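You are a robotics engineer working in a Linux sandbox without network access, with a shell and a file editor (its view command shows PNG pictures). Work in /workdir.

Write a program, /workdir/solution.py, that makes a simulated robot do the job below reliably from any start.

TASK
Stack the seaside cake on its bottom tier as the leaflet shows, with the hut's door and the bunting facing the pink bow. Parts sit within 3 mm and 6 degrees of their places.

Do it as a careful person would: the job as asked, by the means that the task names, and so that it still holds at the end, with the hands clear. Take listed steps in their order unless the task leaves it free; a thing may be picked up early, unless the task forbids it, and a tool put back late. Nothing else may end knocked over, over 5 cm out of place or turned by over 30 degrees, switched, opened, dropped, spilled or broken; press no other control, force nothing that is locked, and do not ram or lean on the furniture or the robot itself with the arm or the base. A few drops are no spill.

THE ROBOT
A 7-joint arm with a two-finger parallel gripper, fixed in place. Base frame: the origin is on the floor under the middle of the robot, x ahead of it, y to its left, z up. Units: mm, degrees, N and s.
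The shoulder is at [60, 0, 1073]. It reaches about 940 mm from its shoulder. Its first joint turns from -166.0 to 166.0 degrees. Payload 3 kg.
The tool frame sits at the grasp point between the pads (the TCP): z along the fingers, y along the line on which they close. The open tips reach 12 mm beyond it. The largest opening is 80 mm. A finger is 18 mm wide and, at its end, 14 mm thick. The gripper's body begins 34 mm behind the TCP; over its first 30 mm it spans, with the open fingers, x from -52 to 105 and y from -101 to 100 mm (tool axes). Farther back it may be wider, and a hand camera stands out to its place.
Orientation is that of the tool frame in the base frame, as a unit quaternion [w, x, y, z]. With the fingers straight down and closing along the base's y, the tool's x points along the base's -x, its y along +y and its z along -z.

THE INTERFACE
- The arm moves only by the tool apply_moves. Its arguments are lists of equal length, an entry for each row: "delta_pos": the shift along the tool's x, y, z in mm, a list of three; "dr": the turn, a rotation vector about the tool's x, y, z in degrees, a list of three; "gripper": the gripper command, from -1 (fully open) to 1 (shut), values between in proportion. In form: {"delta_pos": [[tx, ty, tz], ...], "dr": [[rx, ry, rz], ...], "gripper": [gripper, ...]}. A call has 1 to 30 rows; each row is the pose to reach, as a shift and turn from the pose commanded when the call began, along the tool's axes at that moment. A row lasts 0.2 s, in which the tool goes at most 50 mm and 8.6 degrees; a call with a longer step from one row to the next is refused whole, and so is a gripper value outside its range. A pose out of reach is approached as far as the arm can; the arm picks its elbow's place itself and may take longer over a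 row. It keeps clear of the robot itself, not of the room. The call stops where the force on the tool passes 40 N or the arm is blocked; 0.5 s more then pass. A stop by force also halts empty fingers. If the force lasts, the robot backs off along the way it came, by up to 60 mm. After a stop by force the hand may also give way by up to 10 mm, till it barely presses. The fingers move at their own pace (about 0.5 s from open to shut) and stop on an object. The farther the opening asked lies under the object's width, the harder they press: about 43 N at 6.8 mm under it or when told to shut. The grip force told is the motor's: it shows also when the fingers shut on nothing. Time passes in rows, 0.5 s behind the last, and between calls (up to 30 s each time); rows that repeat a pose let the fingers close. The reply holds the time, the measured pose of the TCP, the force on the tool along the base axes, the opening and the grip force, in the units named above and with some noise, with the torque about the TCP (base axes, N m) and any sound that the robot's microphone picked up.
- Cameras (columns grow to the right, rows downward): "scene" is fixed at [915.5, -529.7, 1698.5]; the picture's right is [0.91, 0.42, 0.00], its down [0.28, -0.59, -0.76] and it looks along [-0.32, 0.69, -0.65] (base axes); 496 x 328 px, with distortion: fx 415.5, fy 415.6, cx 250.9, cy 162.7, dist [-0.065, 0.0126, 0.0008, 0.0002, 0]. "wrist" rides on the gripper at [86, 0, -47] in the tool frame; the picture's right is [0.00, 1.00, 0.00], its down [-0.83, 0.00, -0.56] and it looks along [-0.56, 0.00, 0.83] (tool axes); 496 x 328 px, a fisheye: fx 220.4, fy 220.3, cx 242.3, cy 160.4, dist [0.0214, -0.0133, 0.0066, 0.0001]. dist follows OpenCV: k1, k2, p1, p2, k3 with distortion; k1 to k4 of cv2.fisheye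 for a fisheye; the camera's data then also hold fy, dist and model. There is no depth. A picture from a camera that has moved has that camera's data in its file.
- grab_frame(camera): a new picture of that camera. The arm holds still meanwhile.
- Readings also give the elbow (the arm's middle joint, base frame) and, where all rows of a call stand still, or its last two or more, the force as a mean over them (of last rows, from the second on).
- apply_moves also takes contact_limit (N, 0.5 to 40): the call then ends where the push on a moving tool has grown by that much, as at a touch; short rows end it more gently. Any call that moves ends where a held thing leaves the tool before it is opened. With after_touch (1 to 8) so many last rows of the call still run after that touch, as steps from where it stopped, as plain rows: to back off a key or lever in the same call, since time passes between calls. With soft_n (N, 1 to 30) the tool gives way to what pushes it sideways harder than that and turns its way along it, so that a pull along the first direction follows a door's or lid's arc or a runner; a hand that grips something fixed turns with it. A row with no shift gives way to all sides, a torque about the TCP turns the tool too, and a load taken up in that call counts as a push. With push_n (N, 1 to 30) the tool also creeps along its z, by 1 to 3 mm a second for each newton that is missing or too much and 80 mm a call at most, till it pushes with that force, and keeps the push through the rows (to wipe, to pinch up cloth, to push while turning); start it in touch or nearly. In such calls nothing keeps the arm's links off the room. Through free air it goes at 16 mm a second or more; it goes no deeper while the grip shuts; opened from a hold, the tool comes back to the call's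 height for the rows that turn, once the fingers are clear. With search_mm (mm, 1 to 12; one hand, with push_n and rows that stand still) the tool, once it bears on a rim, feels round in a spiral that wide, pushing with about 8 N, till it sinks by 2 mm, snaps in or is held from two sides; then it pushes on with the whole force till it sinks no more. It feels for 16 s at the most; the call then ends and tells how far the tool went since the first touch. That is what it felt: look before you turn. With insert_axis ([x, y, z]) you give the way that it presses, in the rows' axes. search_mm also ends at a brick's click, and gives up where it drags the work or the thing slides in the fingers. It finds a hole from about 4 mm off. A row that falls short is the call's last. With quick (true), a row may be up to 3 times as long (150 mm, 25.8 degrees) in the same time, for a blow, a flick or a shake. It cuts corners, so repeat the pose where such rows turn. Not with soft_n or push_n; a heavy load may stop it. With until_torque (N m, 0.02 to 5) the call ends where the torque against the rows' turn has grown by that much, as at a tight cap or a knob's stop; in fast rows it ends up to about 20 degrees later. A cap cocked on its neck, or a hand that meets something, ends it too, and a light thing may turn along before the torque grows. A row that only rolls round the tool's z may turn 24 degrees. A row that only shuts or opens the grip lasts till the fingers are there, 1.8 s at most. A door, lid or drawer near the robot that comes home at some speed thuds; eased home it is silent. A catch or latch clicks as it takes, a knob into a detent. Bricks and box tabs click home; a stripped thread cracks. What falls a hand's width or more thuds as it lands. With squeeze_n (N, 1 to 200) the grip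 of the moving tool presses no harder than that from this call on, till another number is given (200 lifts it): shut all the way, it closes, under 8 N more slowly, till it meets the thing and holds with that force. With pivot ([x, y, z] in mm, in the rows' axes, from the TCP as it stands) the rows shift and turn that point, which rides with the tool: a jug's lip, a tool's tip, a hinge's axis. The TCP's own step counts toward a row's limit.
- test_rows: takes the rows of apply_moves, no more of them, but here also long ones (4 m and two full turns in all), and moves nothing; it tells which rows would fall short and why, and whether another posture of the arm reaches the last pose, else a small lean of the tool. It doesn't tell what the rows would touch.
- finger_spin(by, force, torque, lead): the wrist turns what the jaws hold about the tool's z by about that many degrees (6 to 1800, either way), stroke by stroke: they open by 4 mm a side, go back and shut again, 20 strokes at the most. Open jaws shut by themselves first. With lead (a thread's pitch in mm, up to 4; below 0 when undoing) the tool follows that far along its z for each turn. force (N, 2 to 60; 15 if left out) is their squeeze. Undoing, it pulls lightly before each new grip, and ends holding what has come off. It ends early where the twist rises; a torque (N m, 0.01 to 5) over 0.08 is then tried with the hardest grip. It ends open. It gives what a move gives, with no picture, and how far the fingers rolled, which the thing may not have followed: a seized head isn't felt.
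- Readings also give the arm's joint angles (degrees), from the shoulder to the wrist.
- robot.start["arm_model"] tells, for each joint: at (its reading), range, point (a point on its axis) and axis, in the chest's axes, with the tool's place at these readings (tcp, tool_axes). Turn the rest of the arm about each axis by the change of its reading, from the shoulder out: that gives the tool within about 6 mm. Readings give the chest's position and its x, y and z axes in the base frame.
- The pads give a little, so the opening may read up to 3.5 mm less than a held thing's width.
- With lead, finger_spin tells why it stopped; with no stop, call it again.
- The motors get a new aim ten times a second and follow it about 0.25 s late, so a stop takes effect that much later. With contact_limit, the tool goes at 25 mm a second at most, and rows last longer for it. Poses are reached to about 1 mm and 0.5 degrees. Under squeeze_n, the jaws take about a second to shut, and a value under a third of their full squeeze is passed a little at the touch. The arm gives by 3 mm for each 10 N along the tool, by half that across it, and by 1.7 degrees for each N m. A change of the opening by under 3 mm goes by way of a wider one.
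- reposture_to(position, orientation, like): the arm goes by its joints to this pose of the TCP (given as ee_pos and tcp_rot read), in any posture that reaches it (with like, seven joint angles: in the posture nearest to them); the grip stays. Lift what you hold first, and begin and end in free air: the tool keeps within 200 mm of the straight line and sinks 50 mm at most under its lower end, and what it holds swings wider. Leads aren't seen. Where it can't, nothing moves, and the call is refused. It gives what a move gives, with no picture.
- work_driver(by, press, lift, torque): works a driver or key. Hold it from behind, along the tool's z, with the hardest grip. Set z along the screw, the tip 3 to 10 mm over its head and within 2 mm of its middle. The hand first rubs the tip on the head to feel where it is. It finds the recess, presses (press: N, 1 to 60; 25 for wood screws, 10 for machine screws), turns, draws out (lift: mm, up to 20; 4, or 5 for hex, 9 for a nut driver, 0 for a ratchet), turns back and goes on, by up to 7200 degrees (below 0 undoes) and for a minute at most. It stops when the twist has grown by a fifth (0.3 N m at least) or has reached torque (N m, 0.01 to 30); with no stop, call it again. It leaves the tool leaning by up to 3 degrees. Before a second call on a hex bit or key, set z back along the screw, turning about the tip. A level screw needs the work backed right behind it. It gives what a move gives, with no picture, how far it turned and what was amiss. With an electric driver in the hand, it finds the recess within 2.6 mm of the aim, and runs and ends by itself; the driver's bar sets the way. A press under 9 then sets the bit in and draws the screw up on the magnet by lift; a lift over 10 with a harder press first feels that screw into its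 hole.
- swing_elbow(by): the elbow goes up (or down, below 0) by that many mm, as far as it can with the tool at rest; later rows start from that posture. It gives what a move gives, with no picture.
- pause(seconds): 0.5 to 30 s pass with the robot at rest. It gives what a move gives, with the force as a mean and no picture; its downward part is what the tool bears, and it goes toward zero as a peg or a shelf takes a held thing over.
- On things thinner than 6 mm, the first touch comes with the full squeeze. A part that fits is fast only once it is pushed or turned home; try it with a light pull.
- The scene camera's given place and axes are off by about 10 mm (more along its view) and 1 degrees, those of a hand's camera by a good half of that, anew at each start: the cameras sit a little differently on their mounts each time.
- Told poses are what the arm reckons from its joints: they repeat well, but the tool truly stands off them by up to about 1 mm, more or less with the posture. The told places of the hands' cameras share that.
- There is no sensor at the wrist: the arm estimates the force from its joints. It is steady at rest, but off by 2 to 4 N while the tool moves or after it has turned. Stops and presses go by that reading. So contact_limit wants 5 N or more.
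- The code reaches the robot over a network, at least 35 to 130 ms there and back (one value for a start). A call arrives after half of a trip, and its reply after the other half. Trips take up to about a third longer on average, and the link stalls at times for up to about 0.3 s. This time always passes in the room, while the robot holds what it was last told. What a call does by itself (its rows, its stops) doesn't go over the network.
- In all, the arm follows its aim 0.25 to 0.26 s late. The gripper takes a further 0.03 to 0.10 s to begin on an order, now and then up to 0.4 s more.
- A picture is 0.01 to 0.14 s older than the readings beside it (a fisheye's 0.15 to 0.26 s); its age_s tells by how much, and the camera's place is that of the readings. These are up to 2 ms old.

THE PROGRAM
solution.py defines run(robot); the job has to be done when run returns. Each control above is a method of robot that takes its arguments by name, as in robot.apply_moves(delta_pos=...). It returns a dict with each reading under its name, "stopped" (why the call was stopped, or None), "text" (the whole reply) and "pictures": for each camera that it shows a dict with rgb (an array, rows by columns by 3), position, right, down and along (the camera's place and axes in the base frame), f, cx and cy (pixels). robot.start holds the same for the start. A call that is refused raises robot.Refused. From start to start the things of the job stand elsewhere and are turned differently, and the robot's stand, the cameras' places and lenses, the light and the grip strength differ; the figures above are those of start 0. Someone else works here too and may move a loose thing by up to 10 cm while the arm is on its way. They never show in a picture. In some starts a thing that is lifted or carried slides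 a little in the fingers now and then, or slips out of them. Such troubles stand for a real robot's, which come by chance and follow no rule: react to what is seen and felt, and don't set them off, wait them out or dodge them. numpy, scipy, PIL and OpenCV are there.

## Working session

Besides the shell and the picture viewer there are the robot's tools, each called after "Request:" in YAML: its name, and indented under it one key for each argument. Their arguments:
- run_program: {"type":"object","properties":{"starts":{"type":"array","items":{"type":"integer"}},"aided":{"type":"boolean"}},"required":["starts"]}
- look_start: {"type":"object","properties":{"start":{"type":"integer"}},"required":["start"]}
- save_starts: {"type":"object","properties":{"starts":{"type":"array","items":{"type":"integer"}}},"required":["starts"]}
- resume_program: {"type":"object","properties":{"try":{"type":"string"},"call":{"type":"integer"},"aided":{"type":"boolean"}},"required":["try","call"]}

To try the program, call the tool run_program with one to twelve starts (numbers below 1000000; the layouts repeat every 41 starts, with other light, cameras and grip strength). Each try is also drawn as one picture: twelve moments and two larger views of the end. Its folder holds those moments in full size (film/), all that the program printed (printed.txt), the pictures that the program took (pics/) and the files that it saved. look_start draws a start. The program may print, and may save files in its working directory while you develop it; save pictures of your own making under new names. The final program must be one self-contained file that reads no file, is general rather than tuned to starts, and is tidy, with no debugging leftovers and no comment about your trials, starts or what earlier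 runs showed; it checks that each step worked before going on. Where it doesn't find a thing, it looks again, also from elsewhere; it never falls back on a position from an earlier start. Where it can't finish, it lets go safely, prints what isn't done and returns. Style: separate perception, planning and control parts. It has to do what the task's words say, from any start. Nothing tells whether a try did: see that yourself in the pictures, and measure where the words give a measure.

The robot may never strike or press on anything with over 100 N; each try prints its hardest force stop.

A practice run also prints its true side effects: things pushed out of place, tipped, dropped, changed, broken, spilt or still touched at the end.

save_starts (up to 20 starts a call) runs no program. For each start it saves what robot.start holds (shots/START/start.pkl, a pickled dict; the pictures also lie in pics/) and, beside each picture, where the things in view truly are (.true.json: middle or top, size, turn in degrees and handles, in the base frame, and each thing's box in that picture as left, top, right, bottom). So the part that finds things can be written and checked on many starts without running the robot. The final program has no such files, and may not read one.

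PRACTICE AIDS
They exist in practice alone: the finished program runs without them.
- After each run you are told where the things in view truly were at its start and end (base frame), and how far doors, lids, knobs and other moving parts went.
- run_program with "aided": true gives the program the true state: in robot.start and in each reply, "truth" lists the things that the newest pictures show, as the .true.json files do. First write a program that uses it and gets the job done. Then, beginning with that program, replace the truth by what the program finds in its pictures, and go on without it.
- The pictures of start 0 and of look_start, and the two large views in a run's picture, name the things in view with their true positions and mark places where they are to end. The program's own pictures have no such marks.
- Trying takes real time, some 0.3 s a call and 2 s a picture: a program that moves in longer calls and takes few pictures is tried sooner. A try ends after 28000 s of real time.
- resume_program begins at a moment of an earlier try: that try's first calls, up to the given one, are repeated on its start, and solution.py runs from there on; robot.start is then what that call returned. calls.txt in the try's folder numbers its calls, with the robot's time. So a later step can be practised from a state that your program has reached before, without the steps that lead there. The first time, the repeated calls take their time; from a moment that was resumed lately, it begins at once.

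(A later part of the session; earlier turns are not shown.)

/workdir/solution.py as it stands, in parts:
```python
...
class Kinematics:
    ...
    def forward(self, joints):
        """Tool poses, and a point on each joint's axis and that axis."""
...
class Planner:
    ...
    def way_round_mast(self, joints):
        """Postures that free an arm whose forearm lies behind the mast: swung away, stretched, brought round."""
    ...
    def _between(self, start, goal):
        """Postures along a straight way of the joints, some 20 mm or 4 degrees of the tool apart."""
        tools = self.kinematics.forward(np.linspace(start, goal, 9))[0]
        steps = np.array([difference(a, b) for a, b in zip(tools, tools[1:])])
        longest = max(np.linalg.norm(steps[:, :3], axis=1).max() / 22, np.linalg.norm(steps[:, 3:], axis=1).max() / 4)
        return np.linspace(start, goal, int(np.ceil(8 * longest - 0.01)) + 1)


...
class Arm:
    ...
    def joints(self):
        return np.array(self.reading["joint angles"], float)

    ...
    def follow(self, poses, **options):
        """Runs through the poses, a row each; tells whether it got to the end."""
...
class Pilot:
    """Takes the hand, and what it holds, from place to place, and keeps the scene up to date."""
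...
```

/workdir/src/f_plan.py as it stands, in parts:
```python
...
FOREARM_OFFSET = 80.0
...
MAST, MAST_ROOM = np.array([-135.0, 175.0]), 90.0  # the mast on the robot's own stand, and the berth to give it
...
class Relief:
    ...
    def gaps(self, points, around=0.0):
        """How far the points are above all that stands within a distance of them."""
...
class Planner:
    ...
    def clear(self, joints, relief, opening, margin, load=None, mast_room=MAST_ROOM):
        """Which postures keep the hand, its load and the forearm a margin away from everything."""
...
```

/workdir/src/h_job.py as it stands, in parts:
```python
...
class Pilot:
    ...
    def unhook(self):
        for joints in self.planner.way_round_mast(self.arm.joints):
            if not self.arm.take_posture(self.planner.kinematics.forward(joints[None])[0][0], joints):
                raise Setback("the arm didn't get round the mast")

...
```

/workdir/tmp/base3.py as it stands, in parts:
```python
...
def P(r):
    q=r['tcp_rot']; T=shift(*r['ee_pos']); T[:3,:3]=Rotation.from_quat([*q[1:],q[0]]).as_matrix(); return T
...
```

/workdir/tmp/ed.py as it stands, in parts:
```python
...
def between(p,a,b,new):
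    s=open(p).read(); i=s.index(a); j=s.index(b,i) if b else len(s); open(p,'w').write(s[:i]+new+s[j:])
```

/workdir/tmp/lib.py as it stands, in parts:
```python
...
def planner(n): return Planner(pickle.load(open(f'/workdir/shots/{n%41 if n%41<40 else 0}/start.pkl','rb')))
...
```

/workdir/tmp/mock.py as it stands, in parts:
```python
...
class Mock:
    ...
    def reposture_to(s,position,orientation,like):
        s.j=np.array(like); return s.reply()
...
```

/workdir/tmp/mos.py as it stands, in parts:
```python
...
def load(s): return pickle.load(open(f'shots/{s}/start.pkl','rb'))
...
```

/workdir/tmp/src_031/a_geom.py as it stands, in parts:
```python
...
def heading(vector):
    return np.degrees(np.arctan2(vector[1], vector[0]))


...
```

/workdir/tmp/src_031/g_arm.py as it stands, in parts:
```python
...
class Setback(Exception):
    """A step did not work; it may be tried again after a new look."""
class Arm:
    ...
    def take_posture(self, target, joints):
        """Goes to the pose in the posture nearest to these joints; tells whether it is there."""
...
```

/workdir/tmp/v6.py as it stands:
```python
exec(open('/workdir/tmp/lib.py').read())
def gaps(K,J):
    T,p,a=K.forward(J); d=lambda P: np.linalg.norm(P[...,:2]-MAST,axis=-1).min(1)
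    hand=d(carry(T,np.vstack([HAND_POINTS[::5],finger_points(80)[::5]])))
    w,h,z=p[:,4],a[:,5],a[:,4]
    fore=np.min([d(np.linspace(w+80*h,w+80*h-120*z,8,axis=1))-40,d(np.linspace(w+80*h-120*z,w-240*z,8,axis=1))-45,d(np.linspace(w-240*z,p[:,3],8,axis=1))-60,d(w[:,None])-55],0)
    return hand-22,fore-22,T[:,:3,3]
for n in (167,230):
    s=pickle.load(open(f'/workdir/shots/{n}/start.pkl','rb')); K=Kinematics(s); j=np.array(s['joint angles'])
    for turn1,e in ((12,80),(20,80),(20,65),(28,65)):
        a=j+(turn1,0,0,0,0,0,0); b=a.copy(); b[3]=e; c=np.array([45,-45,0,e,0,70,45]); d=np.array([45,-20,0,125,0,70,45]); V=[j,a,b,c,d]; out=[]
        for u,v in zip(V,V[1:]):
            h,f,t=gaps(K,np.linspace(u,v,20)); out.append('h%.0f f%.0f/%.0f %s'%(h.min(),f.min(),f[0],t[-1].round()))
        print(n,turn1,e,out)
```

View /workdir/runs/031_start167/film.png

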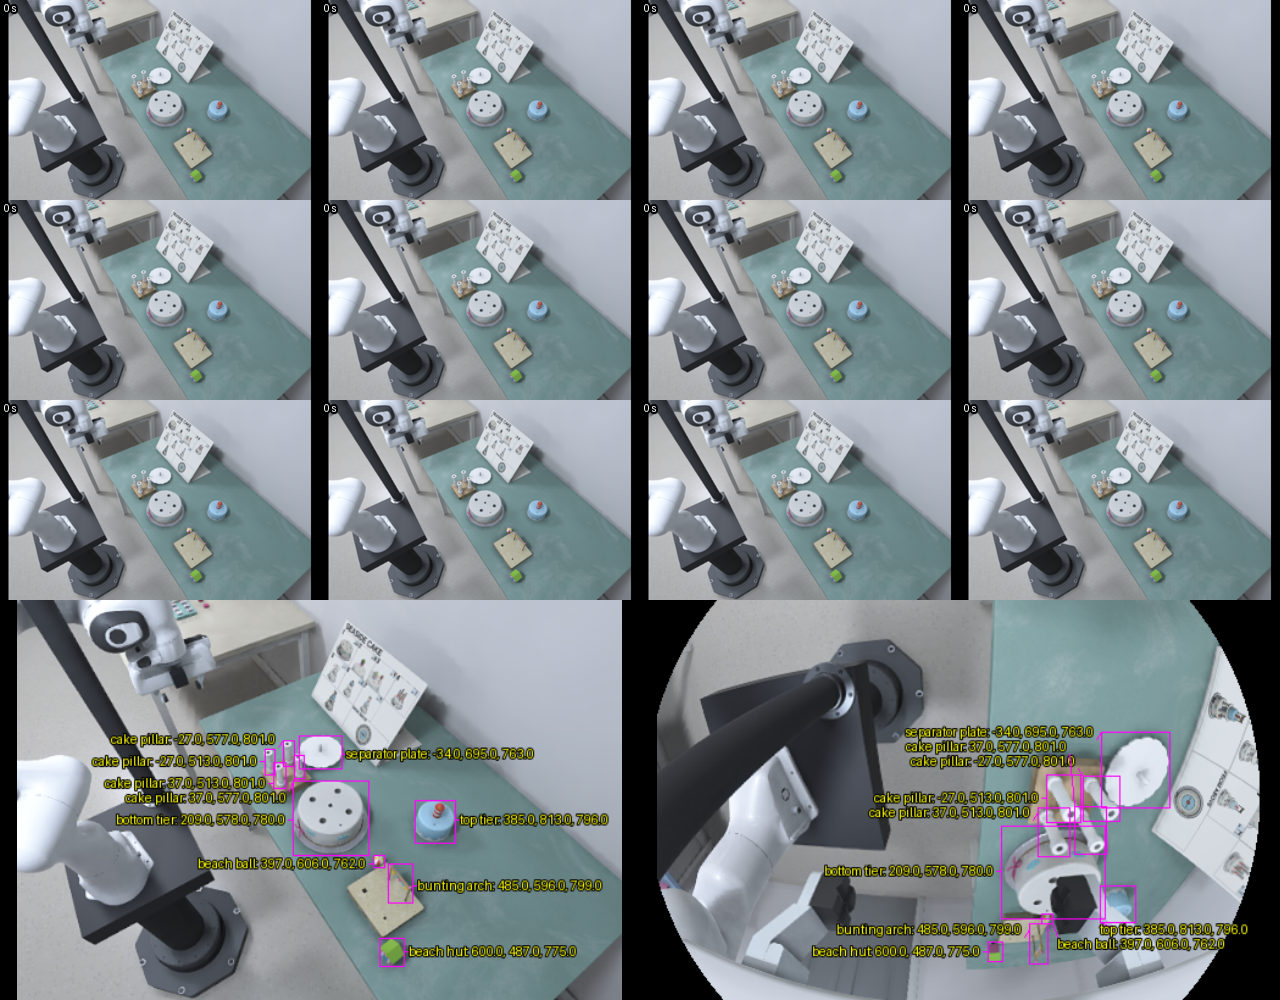

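```bash
cd /workdir; cat > tmp/probe.py <<'EOF'

def run(robot):
    p = Pilot(robot); arm = p.arm; K = p.planner.kinematics
    def rep(j):
        T = K.forward(j[None])[0][0]; x, y, z, w = Rotation.from_matrix(T[:3, :3]).as_quat()
        try:
            arm.reading = robot.reposture_to(position=T[:3, 3].tolist(), orientation=[w, x, y, z], like=j.tolist()); arm.aim = arm.pose
            print('ok', j.round(), arm.joints.round(), arm.stopped); return True
        except robot.Refused as e:
            print('refused', j.round(), e); return False
    j = arm.joints
    for d in ((15,0,0,0,0,0,0),(3,0,0,0,0,0,0),(30,0,0,0,0,0,0),(0,0,0,-15,0,0,0)):
        if rep(j + d): break
    way = p.planner.way_round_mast(j)
    last = arm.joints
    for q in way:
        poses = K.forward(p.planner._between(last, q))[0][1:]
        r = arm.follow(list(poses)); print('follow', r, q.round(), arm.joints.round(), arm.stopped, [v for k, v in arm.reading.items() if 'out of' in k]); last = q
        if not r: break
        rep(q)
EOF
cat src/[a-z]_*.py tmp/probe.py > solution.py
```

```text
(no output)
```

Request:
run_program:
  starts: [167]

```text
start 167: the program ran to its end; ended at 50 s after 28 calls; force stops 0; side effects: none; picture: runs/032_start167/film.png
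truly, at the start (base frame, mm): bottom tier middle [209.0, 578.0, 780.0], turned -11.0 degrees; cake pillar middle [-27.0, 513.0, 801.0], turned 0.0 degrees; cake pillar middle [37.0, 513.0, 801.0], turned 0.0 degrees; cake pillar middle [-27.0, 577.0, 801.0], turned 0.0 degrees; cake pillar middle [37.0, 577.0, 801.0], turned 0.0 degrees; separator plate middle [-34.0, 695.0, 763.0], turned 4.0 degrees; top tier middle [385.0, 813.0, 796.0], turned 127.0 degrees; beach hut middle [600.0, 487.0, 775.0], turned 3.0 degrees; beach ball middle [397.0, 606.0, 762.0], turned 27.0 degrees; bunting arch middle [485.0, 596.0, 799.0], turned 0.0 degrees
truly, at the end (base frame, mm): bottom tier middle [209.0, 578.0, 780.0], turned -11.0 degrees; separator plate middle [-34.0, 695.0, 763.0], turned 4.0 degrees; top tier middle [385.0, 813.0, 796.0], turned 127.0 degrees; beach hut middle [600.0, 487.0, 775.0], turned 3.0 degrees; beach ball middle [397.0, 606.0, 762.0], turned 27.0 degrees; bunting arch middle [485.0, 596.0, 799.0], turned 0.0 degrees
refused [ 73. -42.  55. 140.  35.  71.  92.] it found no way there; nothing moved
ok [ 61. -42.  55. 140.  35.  71.  92.] [ 61. -42.  55. 140.  35.  71.  91.] None
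follow True [ 73. -42.  55. 140.  35.  71.  92.] [ 46. -81.  62. 136.  63. 102.  70.] None []
refused [ 73. -42.  55. 140.  35.  71.  92.] it found no way there; nothing moved
follow True [ 88. -42.  55. 140.  35.  71.  92.] [ 61. -81.  62. 136.  63. 102.  70.] None []
ok [ 88. -42.  55. 140.  35.  71.  92.] [ 87. -42.  55. 140.  35.  71.  91.] None
follow True [ 88. -42.  55. 118.  35.  71.  92.] [ 88. -42.  54. 118.  35.  71.  91.] None []
ok [ 88. -42.  55. 118.  35.  71.  92.] [ 88. -42.  55. 118.  35.  71.  92.] None
follow True [ 88. -42.  55.  95.  35.  71.  92.] [ 88. -42.  55.  95.  35.  71.  91.] None []
ok [ 88. -42.  55.  95.  35.  71.  92.] [ 88. -42.  55.  95.  35.  71.  91.] None
follow True [ 88. -42.  55.  73.  35.  71.  92.] [ 88. -42.  55.  73.  35.  71.  92.] None []
ok [ 88. -42.  55.  73.  35.  71.  92.] [ 88. -42.  55.  73.  35.  71.  92.] None
follow True [ 88. -42.  55.  50.  35.  71.  92.] [ 88. -42.  55.  50.  34.  71.  92.] None []
ok [ 88. -42.  55.  50.  35.  71.  92.] [ 88. -42.  55.  50.  34.  71.  92.] None
follow True [ 88. -41.  37.  50.  23.  57.  92.] [ 86. -42.  35.  50.  28.  58.  90.] None []
ok [ 88. -41.  37.  50.  23.  57.  92.] [ 85. -42.  35.  49.  28.  59.  90.] None
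follow True [ 88. -41.  18.  50.  12.  44.  92.] [ 83. -42.  16.  50.  20.  44.  88.] None []
ok [ 88. -41.  18.  50.  12.  44.  92.] [ 86. -42.  17.  51.  16.  43.  90.] None
follow True [ 88. -40.   0.  50.   0.  30.  92.] [ 83. -40.  -1.  49.   9.  31.  88.] None []
ok [ 88. -40.   0.  50.   0.  30.  92.] [ 85. -40.  -0.  50.   4.  30.  90.] None
follow True [ 77. -35.   0.  69.   0.  40.  80.] [ 81. -35.  -1.  68.  -4.  40.  82.] None []
ok [ 77. -35.   0.  69.   0.  40.  80.] [ 78. -35.  -0.  69.  -1.  40.  81.] None
follow True [ 66. -30.   0.  88.   0.  50.  68.] [ 74. -30.  -4.  88.  -6.  50.  71.] None []
ok [ 66. -30.   0.  88.   0.  50.  68.] [ 64. -30.   1.  87.   2.  50.  67.] None
follow True [ 56. -25.   0. 106.   0.  60.  57.] [ 59. -25.  -3. 106.  -2.  60.  58.] None []
ok [ 56. -25.   0. 106.   0.  60.  57.] [ 56. -25.  -0. 106.  -0.  60.  57.] None
follow True [ 45. -20.   0. 125.   0.  70.  45.] [ 50. -20.  -4. 125.  -2.  70.  47.] None []
ok [ 45. -20.   0. 125.   0.  70.  45.] [ 46. -20.  -0. 125.  -0.  70.  46.] None
```

View /workdir/runs/032_start167/film.png

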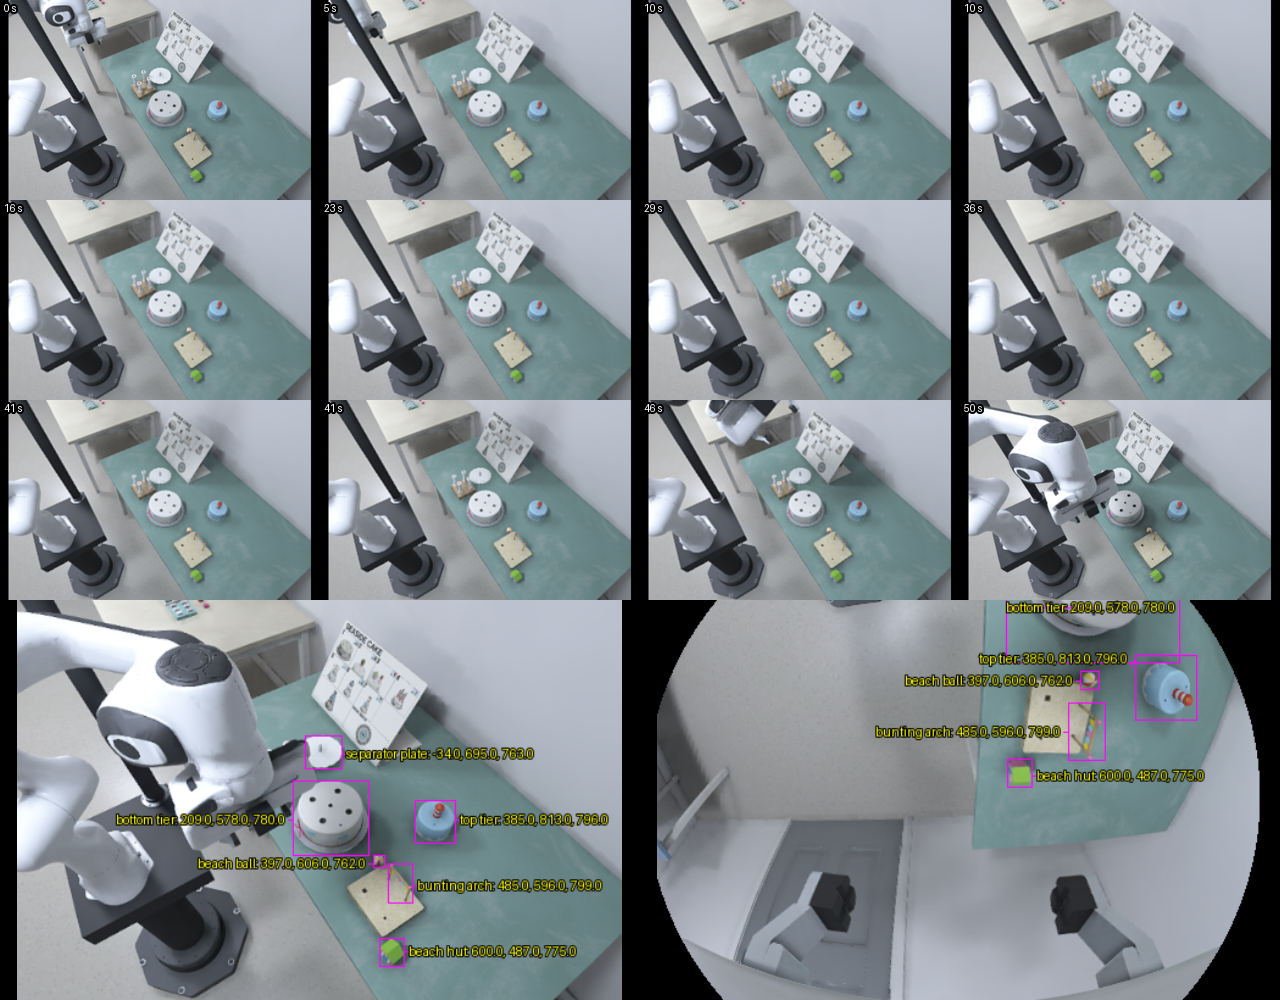

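```bash
cd /workdir; cat > tmp/e1.py <<'EOF'
exec(open('/workdir/tmp/ed.py').read())
between('src/f_plan.py','    def way_round_mast','    def clear(self, joints','''    def way_round_mast(self, joints):
        """Runs of postures that free an arm whose forearm lies behind the mast: swung away, stretched, brought round."""
        _, (points,), (axes,) = self.kinematics.forward(joints[None])
        elbow, forearm = points[3], points[4] + FOREARM_OFFSET * axes[5]
        if not heading(forearm - elbow) > heading(MAST - elbow[:2]) > 0:
            return []
        away = joints + (30, 0, 0, -20, 0, 0, 0)
        stations = np.array([joints, away, (*away[:3], 50, *away[4:]), (away[0], -40, 0, 50, 0, 30, away[6]),
                             (45, -20, 0, 125, 0, 70, 45)])
        return [self._between(start, goal) for start, goal in zip(stations, stations[1:])]

''')
between('src/h_job.py','    def unhook','    def snap','''    def unhook(self):
        for postures in self.planner.way_round_mast(self.arm.joints):
            poses = self.planner.kinematics.forward(postures)[0]
            if not (self.arm.follow(poses[1:]) and self.arm.take_posture(poses[-1], postures[-1])):
                raise Setback("the arm didn't get round the mast")

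''')
EOF
python3 tmp/e1.py; ./mk.sh; cat > tmp/v8.py <<'EOF'
exec(open('/workdir/tmp/v6.py').read().split('for n in')[0])
for n in (167,230):
    s=pickle.load(open(f'/workdir/shots/{n}/start.pkl','rb')); P=Planner(s)
    for w in P.way_round_mast(np.array(s['joint angles'])):
        h,f,t=gaps(P.kinematics,w); print(n,len(w),h.min().round(),f.round()[:14])
EOF
OMP_NUM_THREADS=1 python3 tmp/v8.py
```

```text
1974 /workdir/solution.py
167 19 49.0 [17. 17. 14. 13. 14. 16. 19. 24. 30. 37. 44. 52. 61. 71.]
167 31 146.0 [122. 129. 137. 144. 151. 159. 166. 173. 180. 188. 195. 203. 210. 218.]
167 33 180.0 [286. 285. 284. 283. 282. 281. 280. 280. 279. 278. 278. 277. 277. 277.]
167 58 95.0 [282. 268. 254. 240. 227. 214. 201. 188. 176. 165. 154. 143. 134. 125.]
230 19 70.0 [15. 25. 35. 36. 37. 39. 42. 47. 52. 58. 65. 73. 81. 90.]
230 31 167.0 [139. 146. 153. 159. 166. 172. 179. 185. 192. 198. 204. 211. 217. 223.]
230 34 159.0 [268. 267. 266. 265. 264. 264. 263. 263. 262. 262. 262. 261. 261. 261.]
230 58 103.0 [271. 258. 244. 231. 218. 205. 193. 181. 170. 159. 149. 139. 130. 123.]
```

Request:
run_program:
  starts: [167,230]
  aided: true

```text
start 167: the program ran to its end; ended at 645 s after 380 calls; force stops 0; side effects: none; picture: runs/033_start167/film.png
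truly, at the start (base frame, mm): bottom tier middle [209.0, 578.0, 780.0], turned -11.0 degrees; cake pillar middle [-27.0, 513.0, 801.0], turned 0.0 degrees; cake pillar middle [37.0, 513.0, 801.0], turned 0.0 degrees; cake pillar middle [-27.0, 577.0, 801.0], turned 0.0 degrees; cake pillar middle [37.0, 577.0, 801.0], turned 0.0 degrees; separator plate middle [-34.0, 695.0, 763.0], turned 4.0 degrees; top tier middle [385.0, 813.0, 796.0], turned 127.0 degrees; beach hut middle [600.0, 487.0, 775.0], turned 3.0 degrees; beach ball middle [397.0, 606.0, 762.0], turned 27.0 degrees; bunting arch middle [485.0, 596.0, 799.0], turned 0.0 degrees
truly, at the end (base frame, mm): bottom tier middle [209.0, 577.0, 780.0], turned -11.0 degrees; cake pillar middle [253.0, 607.0, 839.0], turned -2.0 degrees; cake pillar middle [164.0, 547.0, 839.0], turned -13.0 degrees; cake pillar middle [239.0, 532.0, 839.0], turned -9.0 degrees; separator plate middle [209.0, 577.0, 911.0], turned -11.0 degrees; top tier middle [209.0, 578.0, 957.0], turned 169.0 degrees; beach hut middle [208.0, 577.0, 839.0], turned -11.0 degrees; beach ball middle [276.0, 564.0, 824.0], turned 169.0 degrees; bunting arch middle [209.0, 577.0, 998.0], turned -11.0 degrees
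The cake is stacked.

start 230: the program ran to its end; ended at 691 s after 448 calls; force stops 0; side effects: none; picture: runs/033_start230/film.png
truly, at the start (base frame, mm): bottom tier middle [225.0, 666.0, 780.0], turned 0.0 degrees; cake pillar middle [-27.0, 563.0, 801.0], turned 0.0 degrees; cake pillar middle [37.0, 563.0, 801.0], turned 0.0 degrees; cake pillar middle [-27.0, 627.0, 801.0], turned 0.0 degrees; cake pillar middle [37.0, 627.0, 801.0], turned 0.0 degrees; separator plate middle [-4.0, 785.0, 763.0], turned 92.0 degrees; top tier middle [411.0, 752.0, 796.0], turned 166.0 degrees; beach hut middle [439.0, 477.0, 760.0], turned 106.0 degrees; beach ball middle [291.0, 515.0, 762.0], turned -50.0 degrees; bunting arch middle [485.0, 646.0, 799.0], turned 0.0 degrees
truly, at the end (base frame, mm): bottom tier middle [226.0, 666.0, 780.0], turned 0.0 degrees; cake pillar middle [188.0, 704.0, 839.0], turned 112.0 degrees; cake pillar middle [188.0, 628.0, 839.0], turned -2.0 degrees; cake pillar middle [264.0, 628.0, 839.0], turned 8.0 degrees; separator plate middle [226.0, 666.0, 911.0], turned 90.0 degrees; top tier middle [226.0, 667.0, 957.0], turned 180.0 degrees; beach hut middle [226.0, 666.0, 839.0], turned 0.0 degrees; beach ball middle [295.0, 666.0, 824.0], turned -180.0 degrees; bunting arch middle [226.0, 668.0, 998.0], turned 0.0 degrees
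Setback: the cake pillar slipped out of the fingers.
The cake is stacked.
```

```bash
cd /workdir; cat src/e_search.py
```

```text
def tier_from_holes(view):
    """The bottom tier's pose, but for quarter turns, from its four holes round a fifth; None if it isn't shown."""
    grey = view.tones[..., 0]
    dark = (grey < 0.68 * cv2.morphologyEx(grey, cv2.MORPH_CLOSE, np.ones((35, 35)))) & (view.usable > 0)
    _, _, stats, middles = cv2.connectedComponentsWithStats(dark.astype(np.uint8))
    width, height, area = stats[:, 2:].T
    spots = view.on_plane(middles[(area >= 4) & (area < 900) & (area > 0.45 * width * height)], view.eye[2] - 1)
    spots = (spots - view.eye) @ (1, 1j, 0)
    spread, found = np.hypot(*PILLAR_HOLES[0]), []
    for centre, corner in itertools.permutations(spots, 2):
        arm = corner - centre
        if 100 < spread / abs(arm) < 650 and 0 <= np.angle(arm) < 1.7:
            gaps = np.abs(centre + arm * 1j ** np.arange(4)[:, None] - spots)
            if gaps.min(1).max() < 0.15 * abs(arm):
                corners = spots[gaps.argmin(1)]
                centre, arm = corners.mean(), np.mean(corners / 1j ** np.arange(4))
                top = view.eye + np.array([centre.real, centre.imag, -1]) * spread / abs(arm)
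                pose = shift(*top - TIER_TOP * Z) @ turn(Z, np.angle(arm, deg=True) - 45)
                pose = fit(TIER.shape, pose, [view], (5, 5, 10, 2, 2, 3), blurs=(2.5, 1.5, 1, 0.7))
                found.append((edge_support(TIER.shape, pose, [view]), pose))
    support, pose = max(found, key=lambda pair: pair[0], default=(0, None))
    return pose if support > 0.45 else None


def tier_front(views, pose):
    """The tier's pose turned by quarters so that the ball's hole and the pink bow are where they belong."""
    def signs(turned):
        hole = carry(turned, np.vstack([[*BALL_HOLE, TIER_TOP], circle(7, (*BALL_HOLE, TIER_TOP), 8)]))
        bow, total = carry(turned, box(range(-20, 21, 4), (-93,), range(10, 31, 4))), 0
        for view in views:
            if view.sees(hole, []).all():
                grey = view.tones[view.index(view.project(hole))][:, 0]
                total += 1 - grey[0] / np.median(grey[1:])
            seen = bow[view.sees(bow, [(TIER.shape, turned)])]
            total += np.sum(view.colours()[view.index(view.project(seen))][:, COLOUR_INDEX["pink"]] > -1) / len(bow)
        return total

    return max((pose @ turn(Z, angle) for angle in (0, 90, 180, 270)), key=signs)


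def calibrate(views, sightings):
    """Finds the camera's true seat from sightings of the tier; returns the tier's pose and the scatter in pixels."""
    holes = np.array([(x, y, TIER_TOP) for x, y in [(0, 0), *PILLAR_HOLES]])
    first = shift(*sightings[0][:3, 3]) @ turn(Z, heading(sightings[0][:3, 0]))
    pixels = [view.project(carry(nearest_turn(pose, first, 90), holes)) for view, pose in zip(views, sightings)]

    def tier_at(state):
        return first @ shift(*state[6:9]) @ turn(Z, state[9])

    def misses(state):
        points = carry(tier_at(state), holes)
        rows = [view.project(points, view.told @ nudge(state[:6])) - seen for view, seen in zip(views, pixels)]
        return np.r_[np.ravel(rows), 0.3 * state[:6] / (6, 6, 10, 0.6, 0.6, 0.6)]

    result = least_squares(misses, np.zeros(10), loss="soft_l1", f_scale=0.5)
    views[0].optics.correction = nudge(result.x[:6])
    return tier_at(result.x), result.fun[:-6].std()


def colour_cast(views, sightings):
    """The hue that the white icing has in the pictures."""
    icing = [view.chroma[view.index(view.project(carry(pose, circle(25, TIER_TOP * Z))))]
             for view, pose in zip(views, sightings)]
    return np.median(np.vstack(icing), axis=0)


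def table_outline(views, tier):
    """The outline of the table top that the tier stands on."""
    ticks = np.arange(-1200, 1201, 15)
    places = box(ticks, ticks, (0,)) + tier[:3, 3]
    votes = np.zeros(len(places))
    for view in views:
        pixels = view.index(view.project(places))
        votes += (view.colours()[pixels][:, COLOUR_INDEX["table"]] > -0.5) * view.usable[pixels]
    mask = cv2.morphologyEx((votes > 0).astype(np.uint8).reshape(len(ticks), -1), cv2.MORPH_OPEN, np.ones((3, 3)))
    labels = cv2.connectedComponents(mask)[1].ravel()
    around = labels[(labels > 0) & (np.linalg.norm(places - tier[:3, 3], axis=1) < 250)]
    return ConvexHull(places[labels == np.bincount(around).argmax(), :2])


class Evidence:
    """How much better each colour would explain each pixel of a view than the table and the known things do."""

    def __init__(self, view, scene, screens):
        self.view = view
        height, width = view.usable.shape
        self.rays = view.rays(box(np.arange(0.5, height, 2), np.arange(0.5, width, 2), (0,))[:, 1::-1])
        depths, colours = view.cast_rays(self.rays, screens)
        bare = np.isinf(depths)
        self.depths = np.where(bare, (scene.table - view.eye[2]) / np.minimum(self.rays[:, 2], -0.01), depths)
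        colours[bare & (scene.beyond_table(view.eye + self.rays * self.depths[:, None]) < -5)] = COLOUR_INDEX["table"]
        colours, trust = (np.kron(a.reshape(height // 2, -1), np.ones((2, 2), a.dtype))
                          for a in (colours, np.where(bare, 1, 0.6)))
        logs = view.colours()
        pale = logs[..., [COLOUR_INDEX[name] for name in ("white", "table", "foam", "wood")]].max(-1)
        known = np.where(colours < 0, pale, np.take_along_axis(logs, colours[..., None], -1)[..., 0])
        gains = (logs - known[..., None]) * view.usable[..., None]
        self.gains = np.where(gains > 0, gains * trust[..., None], gains * (colours >= 0)[..., None])

    def rate(self, shape, poses, count):
        """For each pose: the gain over the shape's silhouette, the gain left over just round it, and its size."""
        points, colours = carry(poses, shape.skin[:count]), shape.skin_colours[:count]
        distances = np.linalg.norm(points - self.view.eye, axis=-1)
        normals = shape.skin_normals[:count] @ np.swapaxes(poses[:, :3, :3], 1, 2)
        pixels, middles = self.view.project(points), self.view.project(carry(poses, shape.centre[None]))
        rows, columns = self.view.index(pixels)
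        shown = distances < self.depths[rows // 2 * (self.gains.shape[1] // 2) + columns // 2] + 8
        areas = np.maximum(np.sum(normals * (self.view.eye - points), -1) / distances, 0) * (400 / distances) ** 2
        areas *= shown * self.view.usable[rows, columns]
        inner = self.gains[rows, columns, colours]
        outer = self.gains[(*self.view.index(middles + 1.3 * (pixels - middles)), colours)]
        beyond = 1.3 ** 2 * np.maximum(outer, 0) - np.maximum(inner, 0)
        return np.mean(areas * inner, 1), np.mean(areas * beyond, 1), areas.mean(1)

    def spots(self, colour, heights, random):
        """Places at these heights over what is known, drawn where that colour is unexplained."""
        gains = cv2.blur(self.gains[::2, ::2, colour], (2, 2)).ravel()
        chances = np.maximum(gains - 1, 0) ** 2 * (self.rays[:, 2] < -0.25) + 1e-9
        picks = random.choice(len(chances), len(heights), p=chances / chances.sum())
        return self.view.eye + self.rays[picks] * (self.depths[picks] + heights / self.rays[picks, 2])[:, None]


def likeness(shape, poses, evidence, count=400):
    """For each pose, how much of the views the shape explains there, and how well its colours agree."""
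    gains, beyond, sizes = np.sum([each.rate(shape, poses, count) for each in evidence], axis=0)
    gains = gains - np.maximum(beyond, 0)
    return gains, gains / (sizes + 0.03)


def dropped(shape, poses, relief, sunk=0.0):
    """The poses, each raised or lowered until the shape rests on what is under it, or has sunk that far into it."""
    points = carry(poses, np.vstack([shape.corners[::len(shape.corners) // 60 + 1], shape.skin[:60]]))
    floors = points[..., 2].min(1, keepdims=True)
    gaps = relief.gaps(points) + np.maximum(floors + sunk - points[..., 2], 0)
    poses = poses.copy()
    poses[:, 2, 3] -= np.minimum(gaps.min(1), floors[:, 0] - relief.table)
    return poses


def guesses(shape, up, evidence, count, random):
    """Poses with that side up, each of which puts some vivid point of the shape on a pixel of its colour."""
    rest = swing(up, Z)
    upper = shape.skin_normals @ up > -0.3
    vivid = upper & (shape.skin_colours != COLOUR_INDEX["white"])
    picks = random.choice(np.flatnonzero(vivid if vivid.mean() > 0.1 else upper), count)
    poses = nudges(np.outer(random.uniform(0, 360, count), np.r_[0, 0, 0, Z])) @ rest
    anchors = np.einsum("nij,nj->ni", poses[:, :3, :3], shape.skin[picks])
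    heights = anchors[:, 2] - carry(rest, shape.corners)[:, 2].min()
    sources = random.integers(len(evidence), size=count)
    for source, colour in set(zip(sources, shape.skin_colours[picks])):
        these = (sources == source) & (shape.skin_colours[picks] == colour)
        poses[these, :3, 3] = evidence[source].spots(colour, heights[these], random) - anchors[these]
    return poses


def climb(shape, poses, evidence, relief, sunk, tilt, random):
    """Slides, turns and tilts resting poses at random, keeping what explains the views better; the best come first."""
    for scale, count in zip(np.geomspace(1, 0.1, 9), np.geomspace(100, 400, 9).astype(int)):
        steps = random.normal(0, scale, (len(poses), 12, 6)) * (shape.radius / 4, shape.radius / 4, 0, tilt, tilt, 25)
        steps[:, 0] = 0
        middles = nudges(np.c_[carry(poses, shape.centre[None])[:, 0], np.zeros((len(poses), 3))])[:, None]
        trials = middles @ nudges(steps.reshape(-1, 6)).reshape(-1, 12, 4, 4) @ inverse(middles) @ poses[:, None]
        trials = dropped(shape, trials.reshape(-1, 4, 4), relief, sunk)
        gains = likeness(shape, trials, evidence, count)[0].reshape(-1, 12)
        poses = trials.reshape(-1, 12, 4, 4)[np.arange(len(poses)), gains.argmax(1)]
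        poses = poses[np.argsort(-gains.max(1))[:max(3, len(poses) * 3 // 4)]]
    return poses


def search(kind, evidence, relief, askew):
    """Poses at which the kind's colours best explain the views: as it rests on a level surface, or else askew."""
    random, shape, found = np.random.default_rng(0), kind.shape, []
    rests = [([Z], 0), ([Z], kind.peg), (kind.lying, 0)] if kind.peg else [([Z], 0)]
    if askew:
        rolls = (0,) if kind in ROUND else range(0, 360, 60)
        rests = [([up for tilt in range(first, first + 60, 15) for up in tilted(tilt, rolls)], 0) for first in (10, 70, 130)]
    for ups, sunk in rests:
        starts = []
        for up in ups:
            poses = dropped(shape, guesses(shape, up, evidence, 1500 // min(len(ups), 5), random), relief, sunk)
            starts.extend(poses[np.argsort(-likeness(shape, poses, evidence, 80)[0])[:max(16 // len(ups), 5)]])
        if starts:
            found.extend(climb(shape, np.array(starts), evidence, relief, sunk, 15 * askew, random)[:3])
    return found


def pillars_on_icing(tier, views, relief):
    """Poses of a pillar lying on the white tier, where colour tells nothing: both its sides run along edges."""
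    ticks, heights = np.arange(-84, 85, 3), np.linspace(4, 112, 19)
    radii = np.interp(heights, (36, 40, 47, 103, 105), (8.7, 13, 9.6, 9.6, 12.5))[:, None]
    middles = carry(tier, box(ticks, ticks, (TIER_TOP + 13,)))
    middles = middles[np.abs(relief.gaps(middles) - 13) < 3]
    greys = [np.log(cv2.GaussianBlur(view.tones[..., 0], (0, 0), 0.8) + 6) for view in views]
    slopes = [(cv2.Sobel(grey, -1, 1, 0) + 1j * cv2.Sobel(grey, -1, 0, 1)) * view.usable for grey, view in zip(greys, views)]
    found = []
    for angle in range(0, 360, 4):
        pose = turn(Z, angle) @ turn(Y, 90) @ shift(z=-PILLAR.shape.centre[2])
        axis, scores = middles[:, None] + carry(pose, heights[:, None] * Z), 0
        for view, slope in zip(views, slopes):
            aside = unit(np.cross(middles - view.eye, pose[:3, 2]))[:, None]
            for side in (-1, 1):
                pixels = view.project(axis + side * radii * aside)
                edges = slope[view.index(pixels)] / (unit(pixels[:, -1:] - pixels[:, :1]) @ (1, 1j))[:, [0]]
                across = np.maximum(np.abs(edges.imag) - np.abs(edges.real), 0)
                scores += np.sqrt(np.mean(across ** 2 / (across ** 2 + 0.06), axis=1))
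        scores = scores * (relief.gaps(axis, 4).min(1) > 0)
        found.append((scores.max(), shift(*middles[scores.argmax()]) @ pose))
    return [pose for _, pose in sorted(found, key=lambda pair: -pair[0])[:4]]


def best_turn(shape, pose, views, screens, turns):
    """The pose turned about its own z so that the marks on the shape match best."""
    return max((pose @ turn(Z, angle) for angle in turns),
               key=lambda turned: edge_support(shape, turned, views, screens, drawn_only=True))


class Scene:
    """What is known of the table and the things on it."""

    def __init__(self, tier_pose, outline):
        self.tier = Thing(TIER, tier_pose)
        self.table, self.outline = tier_pose[2, 3], outline
        self.things = [self.tier]

    def all(self, kind):
        return [thing for thing in self.things if thing.kind is kind]

    def present(self, *without):
        return [thing for thing in self.things if thing.pose is not None and thing not in without]

    def screens(self, *without):
        return [(thing.kind.shape, thing.pose) for thing in self.present(*without)]

    def relief(self, *without):
        return Relief(self.table, self.present(*without))

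    def beyond_table(self, points):
        return (points[:, :2] @ self.outline.equations[:, :2].T + self.outline.equations[:, 2]).max(1)

    def support(self, thing, views, pose=None):
        return edge_support(thing.kind.shape, thing.pose if pose is None else pose, views, self.screens(thing))

    def fitted(self, thing, views, freedom, pose=None, **options):
        pose = thing.pose if pose is None else pose
        return fit(thing.kind.shape, pose, views, freedom, self.screens(thing), **options)

    def leant(self, arch, views, pose):
        """The arch's pose, leant in its holes as the views show it."""
        return max((pose @ turn(X, lean) for lean in np.linspace(-ARCH_PLAY, ARCH_PLAY, 5)),
                   key=lambda leant: self.support(arch, views, leant))

    def refined(self, thing, views, pose):
        """The pose fitted as closely as the way in which the thing rests allows."""
        kind, blurs = thing.kind, (6, 4, 2.5, 1.5, 1, 0.7)
        reach = max(5, kind.shape.radius / 12)
        freedom = (reach, reach, 1.5, kind.wobble, kind.wobble, 10)
        if angle_between(pose[:3, 2], Z) < 1 and abs(pose[2, 3] - self.table) < 1.5:
            pose = shift(*pose[:2, 3], self.table) @ turn(Z, heading(pose[:3, 0]))
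            freedom = (reach, reach, 0.05, 0.05, 0.05, 10)
        elif angle_between(nearest_rest(kind, pose), pose[2, :3]) > 4:
            freedom = (reach, reach, 4, 12, 12, 10)
        elif kind is ARCH and pose[2, 2] > 0.9:
            pose, freedom = self.leant(thing, views, pose), (2, 2, 1, 1.5, 1.5, 2)
        pose = self.fitted(thing, views, freedom, pose, blurs=blurs)
        if kind in (PLATE, TOP_TIER, TIER):
            pose = best_turn(kind.shape, pose, views, self.screens(thing), np.arange(0, kind.period, 3.75))
            pose = self.fitted(thing, views, freedom, pose, blurs=blurs[2:])
        return pose

    def sockets(self, thing):
        """The free places at which other things could bear the thing."""
        places = [base.pose @ local for base in self.present() for kind, local in base.kind.sockets if kind is thing.kind]
        return [place for place in places
                if all(np.linalg.norm(other.pose[:3, 3] - place[:3, 3]) > 10 for other in self.present(thing))]

    def _candidates(self, thing, views, evidence):
        """Batches of rough poses for the thing, from the likeliest sort of place to the oddest."""
        def best(poses):
            return [poses[i] for i in np.argsort(-likeness(kind.shape, np.array(poses), evidence)[0])[:4]] if poses else []

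        kind, relief = thing.kind, self.relief(thing)
        yield best(self.sockets(thing))
        yield best(search(kind, evidence, relief, askew=False)) + ([] if thing.pose is None else [thing.pose])
        if kind is PILLAR:
            yield pillars_on_icing(self.tier.pose, views, relief)
        if kind in PARTS:
            yield best(search(kind, evidence, relief, askew=True))

    def locate(self, thing, views):
        """Looks for the thing in the views and tells whether it was found; if so, it is given its new pose."""
        evidence, found = [Evidence(view, self, self.screens(thing)) for view in views], []
        for batch in self._candidates(thing, views, evidence):
            for pose in (self.refined(thing, views, rough) for rough in batch):
                (gain,), (agreement,) = likeness(thing.kind.shape, pose[None], evidence)
                support = self.support(thing, views, pose)
                if support > (0.42 if agreement > 0.3 else 0.52) and agreement > -0.1:
                    found.append((max(gain, 0.01) * (0.5 + support), support, pose))
            found.sort(key=lambda entry: -entry[0])
            if found and found[0][1] > 0.62:
                break
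        if found:
            thing.pose = found[0][2]
        return bool(found)

    def gone_from(self, thing, views):
        """Whether one of the views plainly shows that the thing is no longer where it was."""
        shape = thing.kind.shape
        points, colours = carry(thing.pose, shape.skin[:150]), np.unique(shape.skin_colours)
        for view in views:
            facing = np.sum(shape.skin_normals[:150] @ thing.pose[:3, :3].T * unit(view.eye - points), axis=1) > 0.5
            seen = facing & view.sees(points, self.screens(thing))
            near = np.linalg.norm(thing.middle - view.eye) < (260 if thing.kind is ARCH else 650)
            if near and seen.sum() > 0.6 * facing.sum():
                logs = view.colours()[view.index(view.project(points[seen]))]
                if np.mean(logs[:, colours].max(1) > -1.2) < 0.4:
                    return True
        return False

    def in_doubt(self, thing, views):
        """Whether the views speak against the thing's being within a few millimetres of its pose."""
        shown = sum(line.weights.sum() for line in outlines(thing.kind.shape, thing.pose, views, self.screens(thing), 2))
        pose = self.fitted(thing, views, (1, 1, 1, 0.5, 0.5, 1), blurs=(2.5, 1.5, 1, 0.7))
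        return self.gone_from(thing, views) or (shown > 70 and self.support(thing, views, pose) < 0.42)

    def follow_tier(self, riders, views):
        """Finds the bottom tier anew, with the things that ride on it; tells whether it was found."""
        offsets = [inverse(self.tier.pose) @ thing.pose for thing in riders]
        for thing in riders:
            thing.pose = None
        found = self.locate(self.tier, views)
        self.tier.pose = tier_front(views, self.tier.pose) if found else self.tier.pose
        for thing, offset in zip(riders, offsets):
            thing.pose = self.tier.pose @ offset
        return found
```

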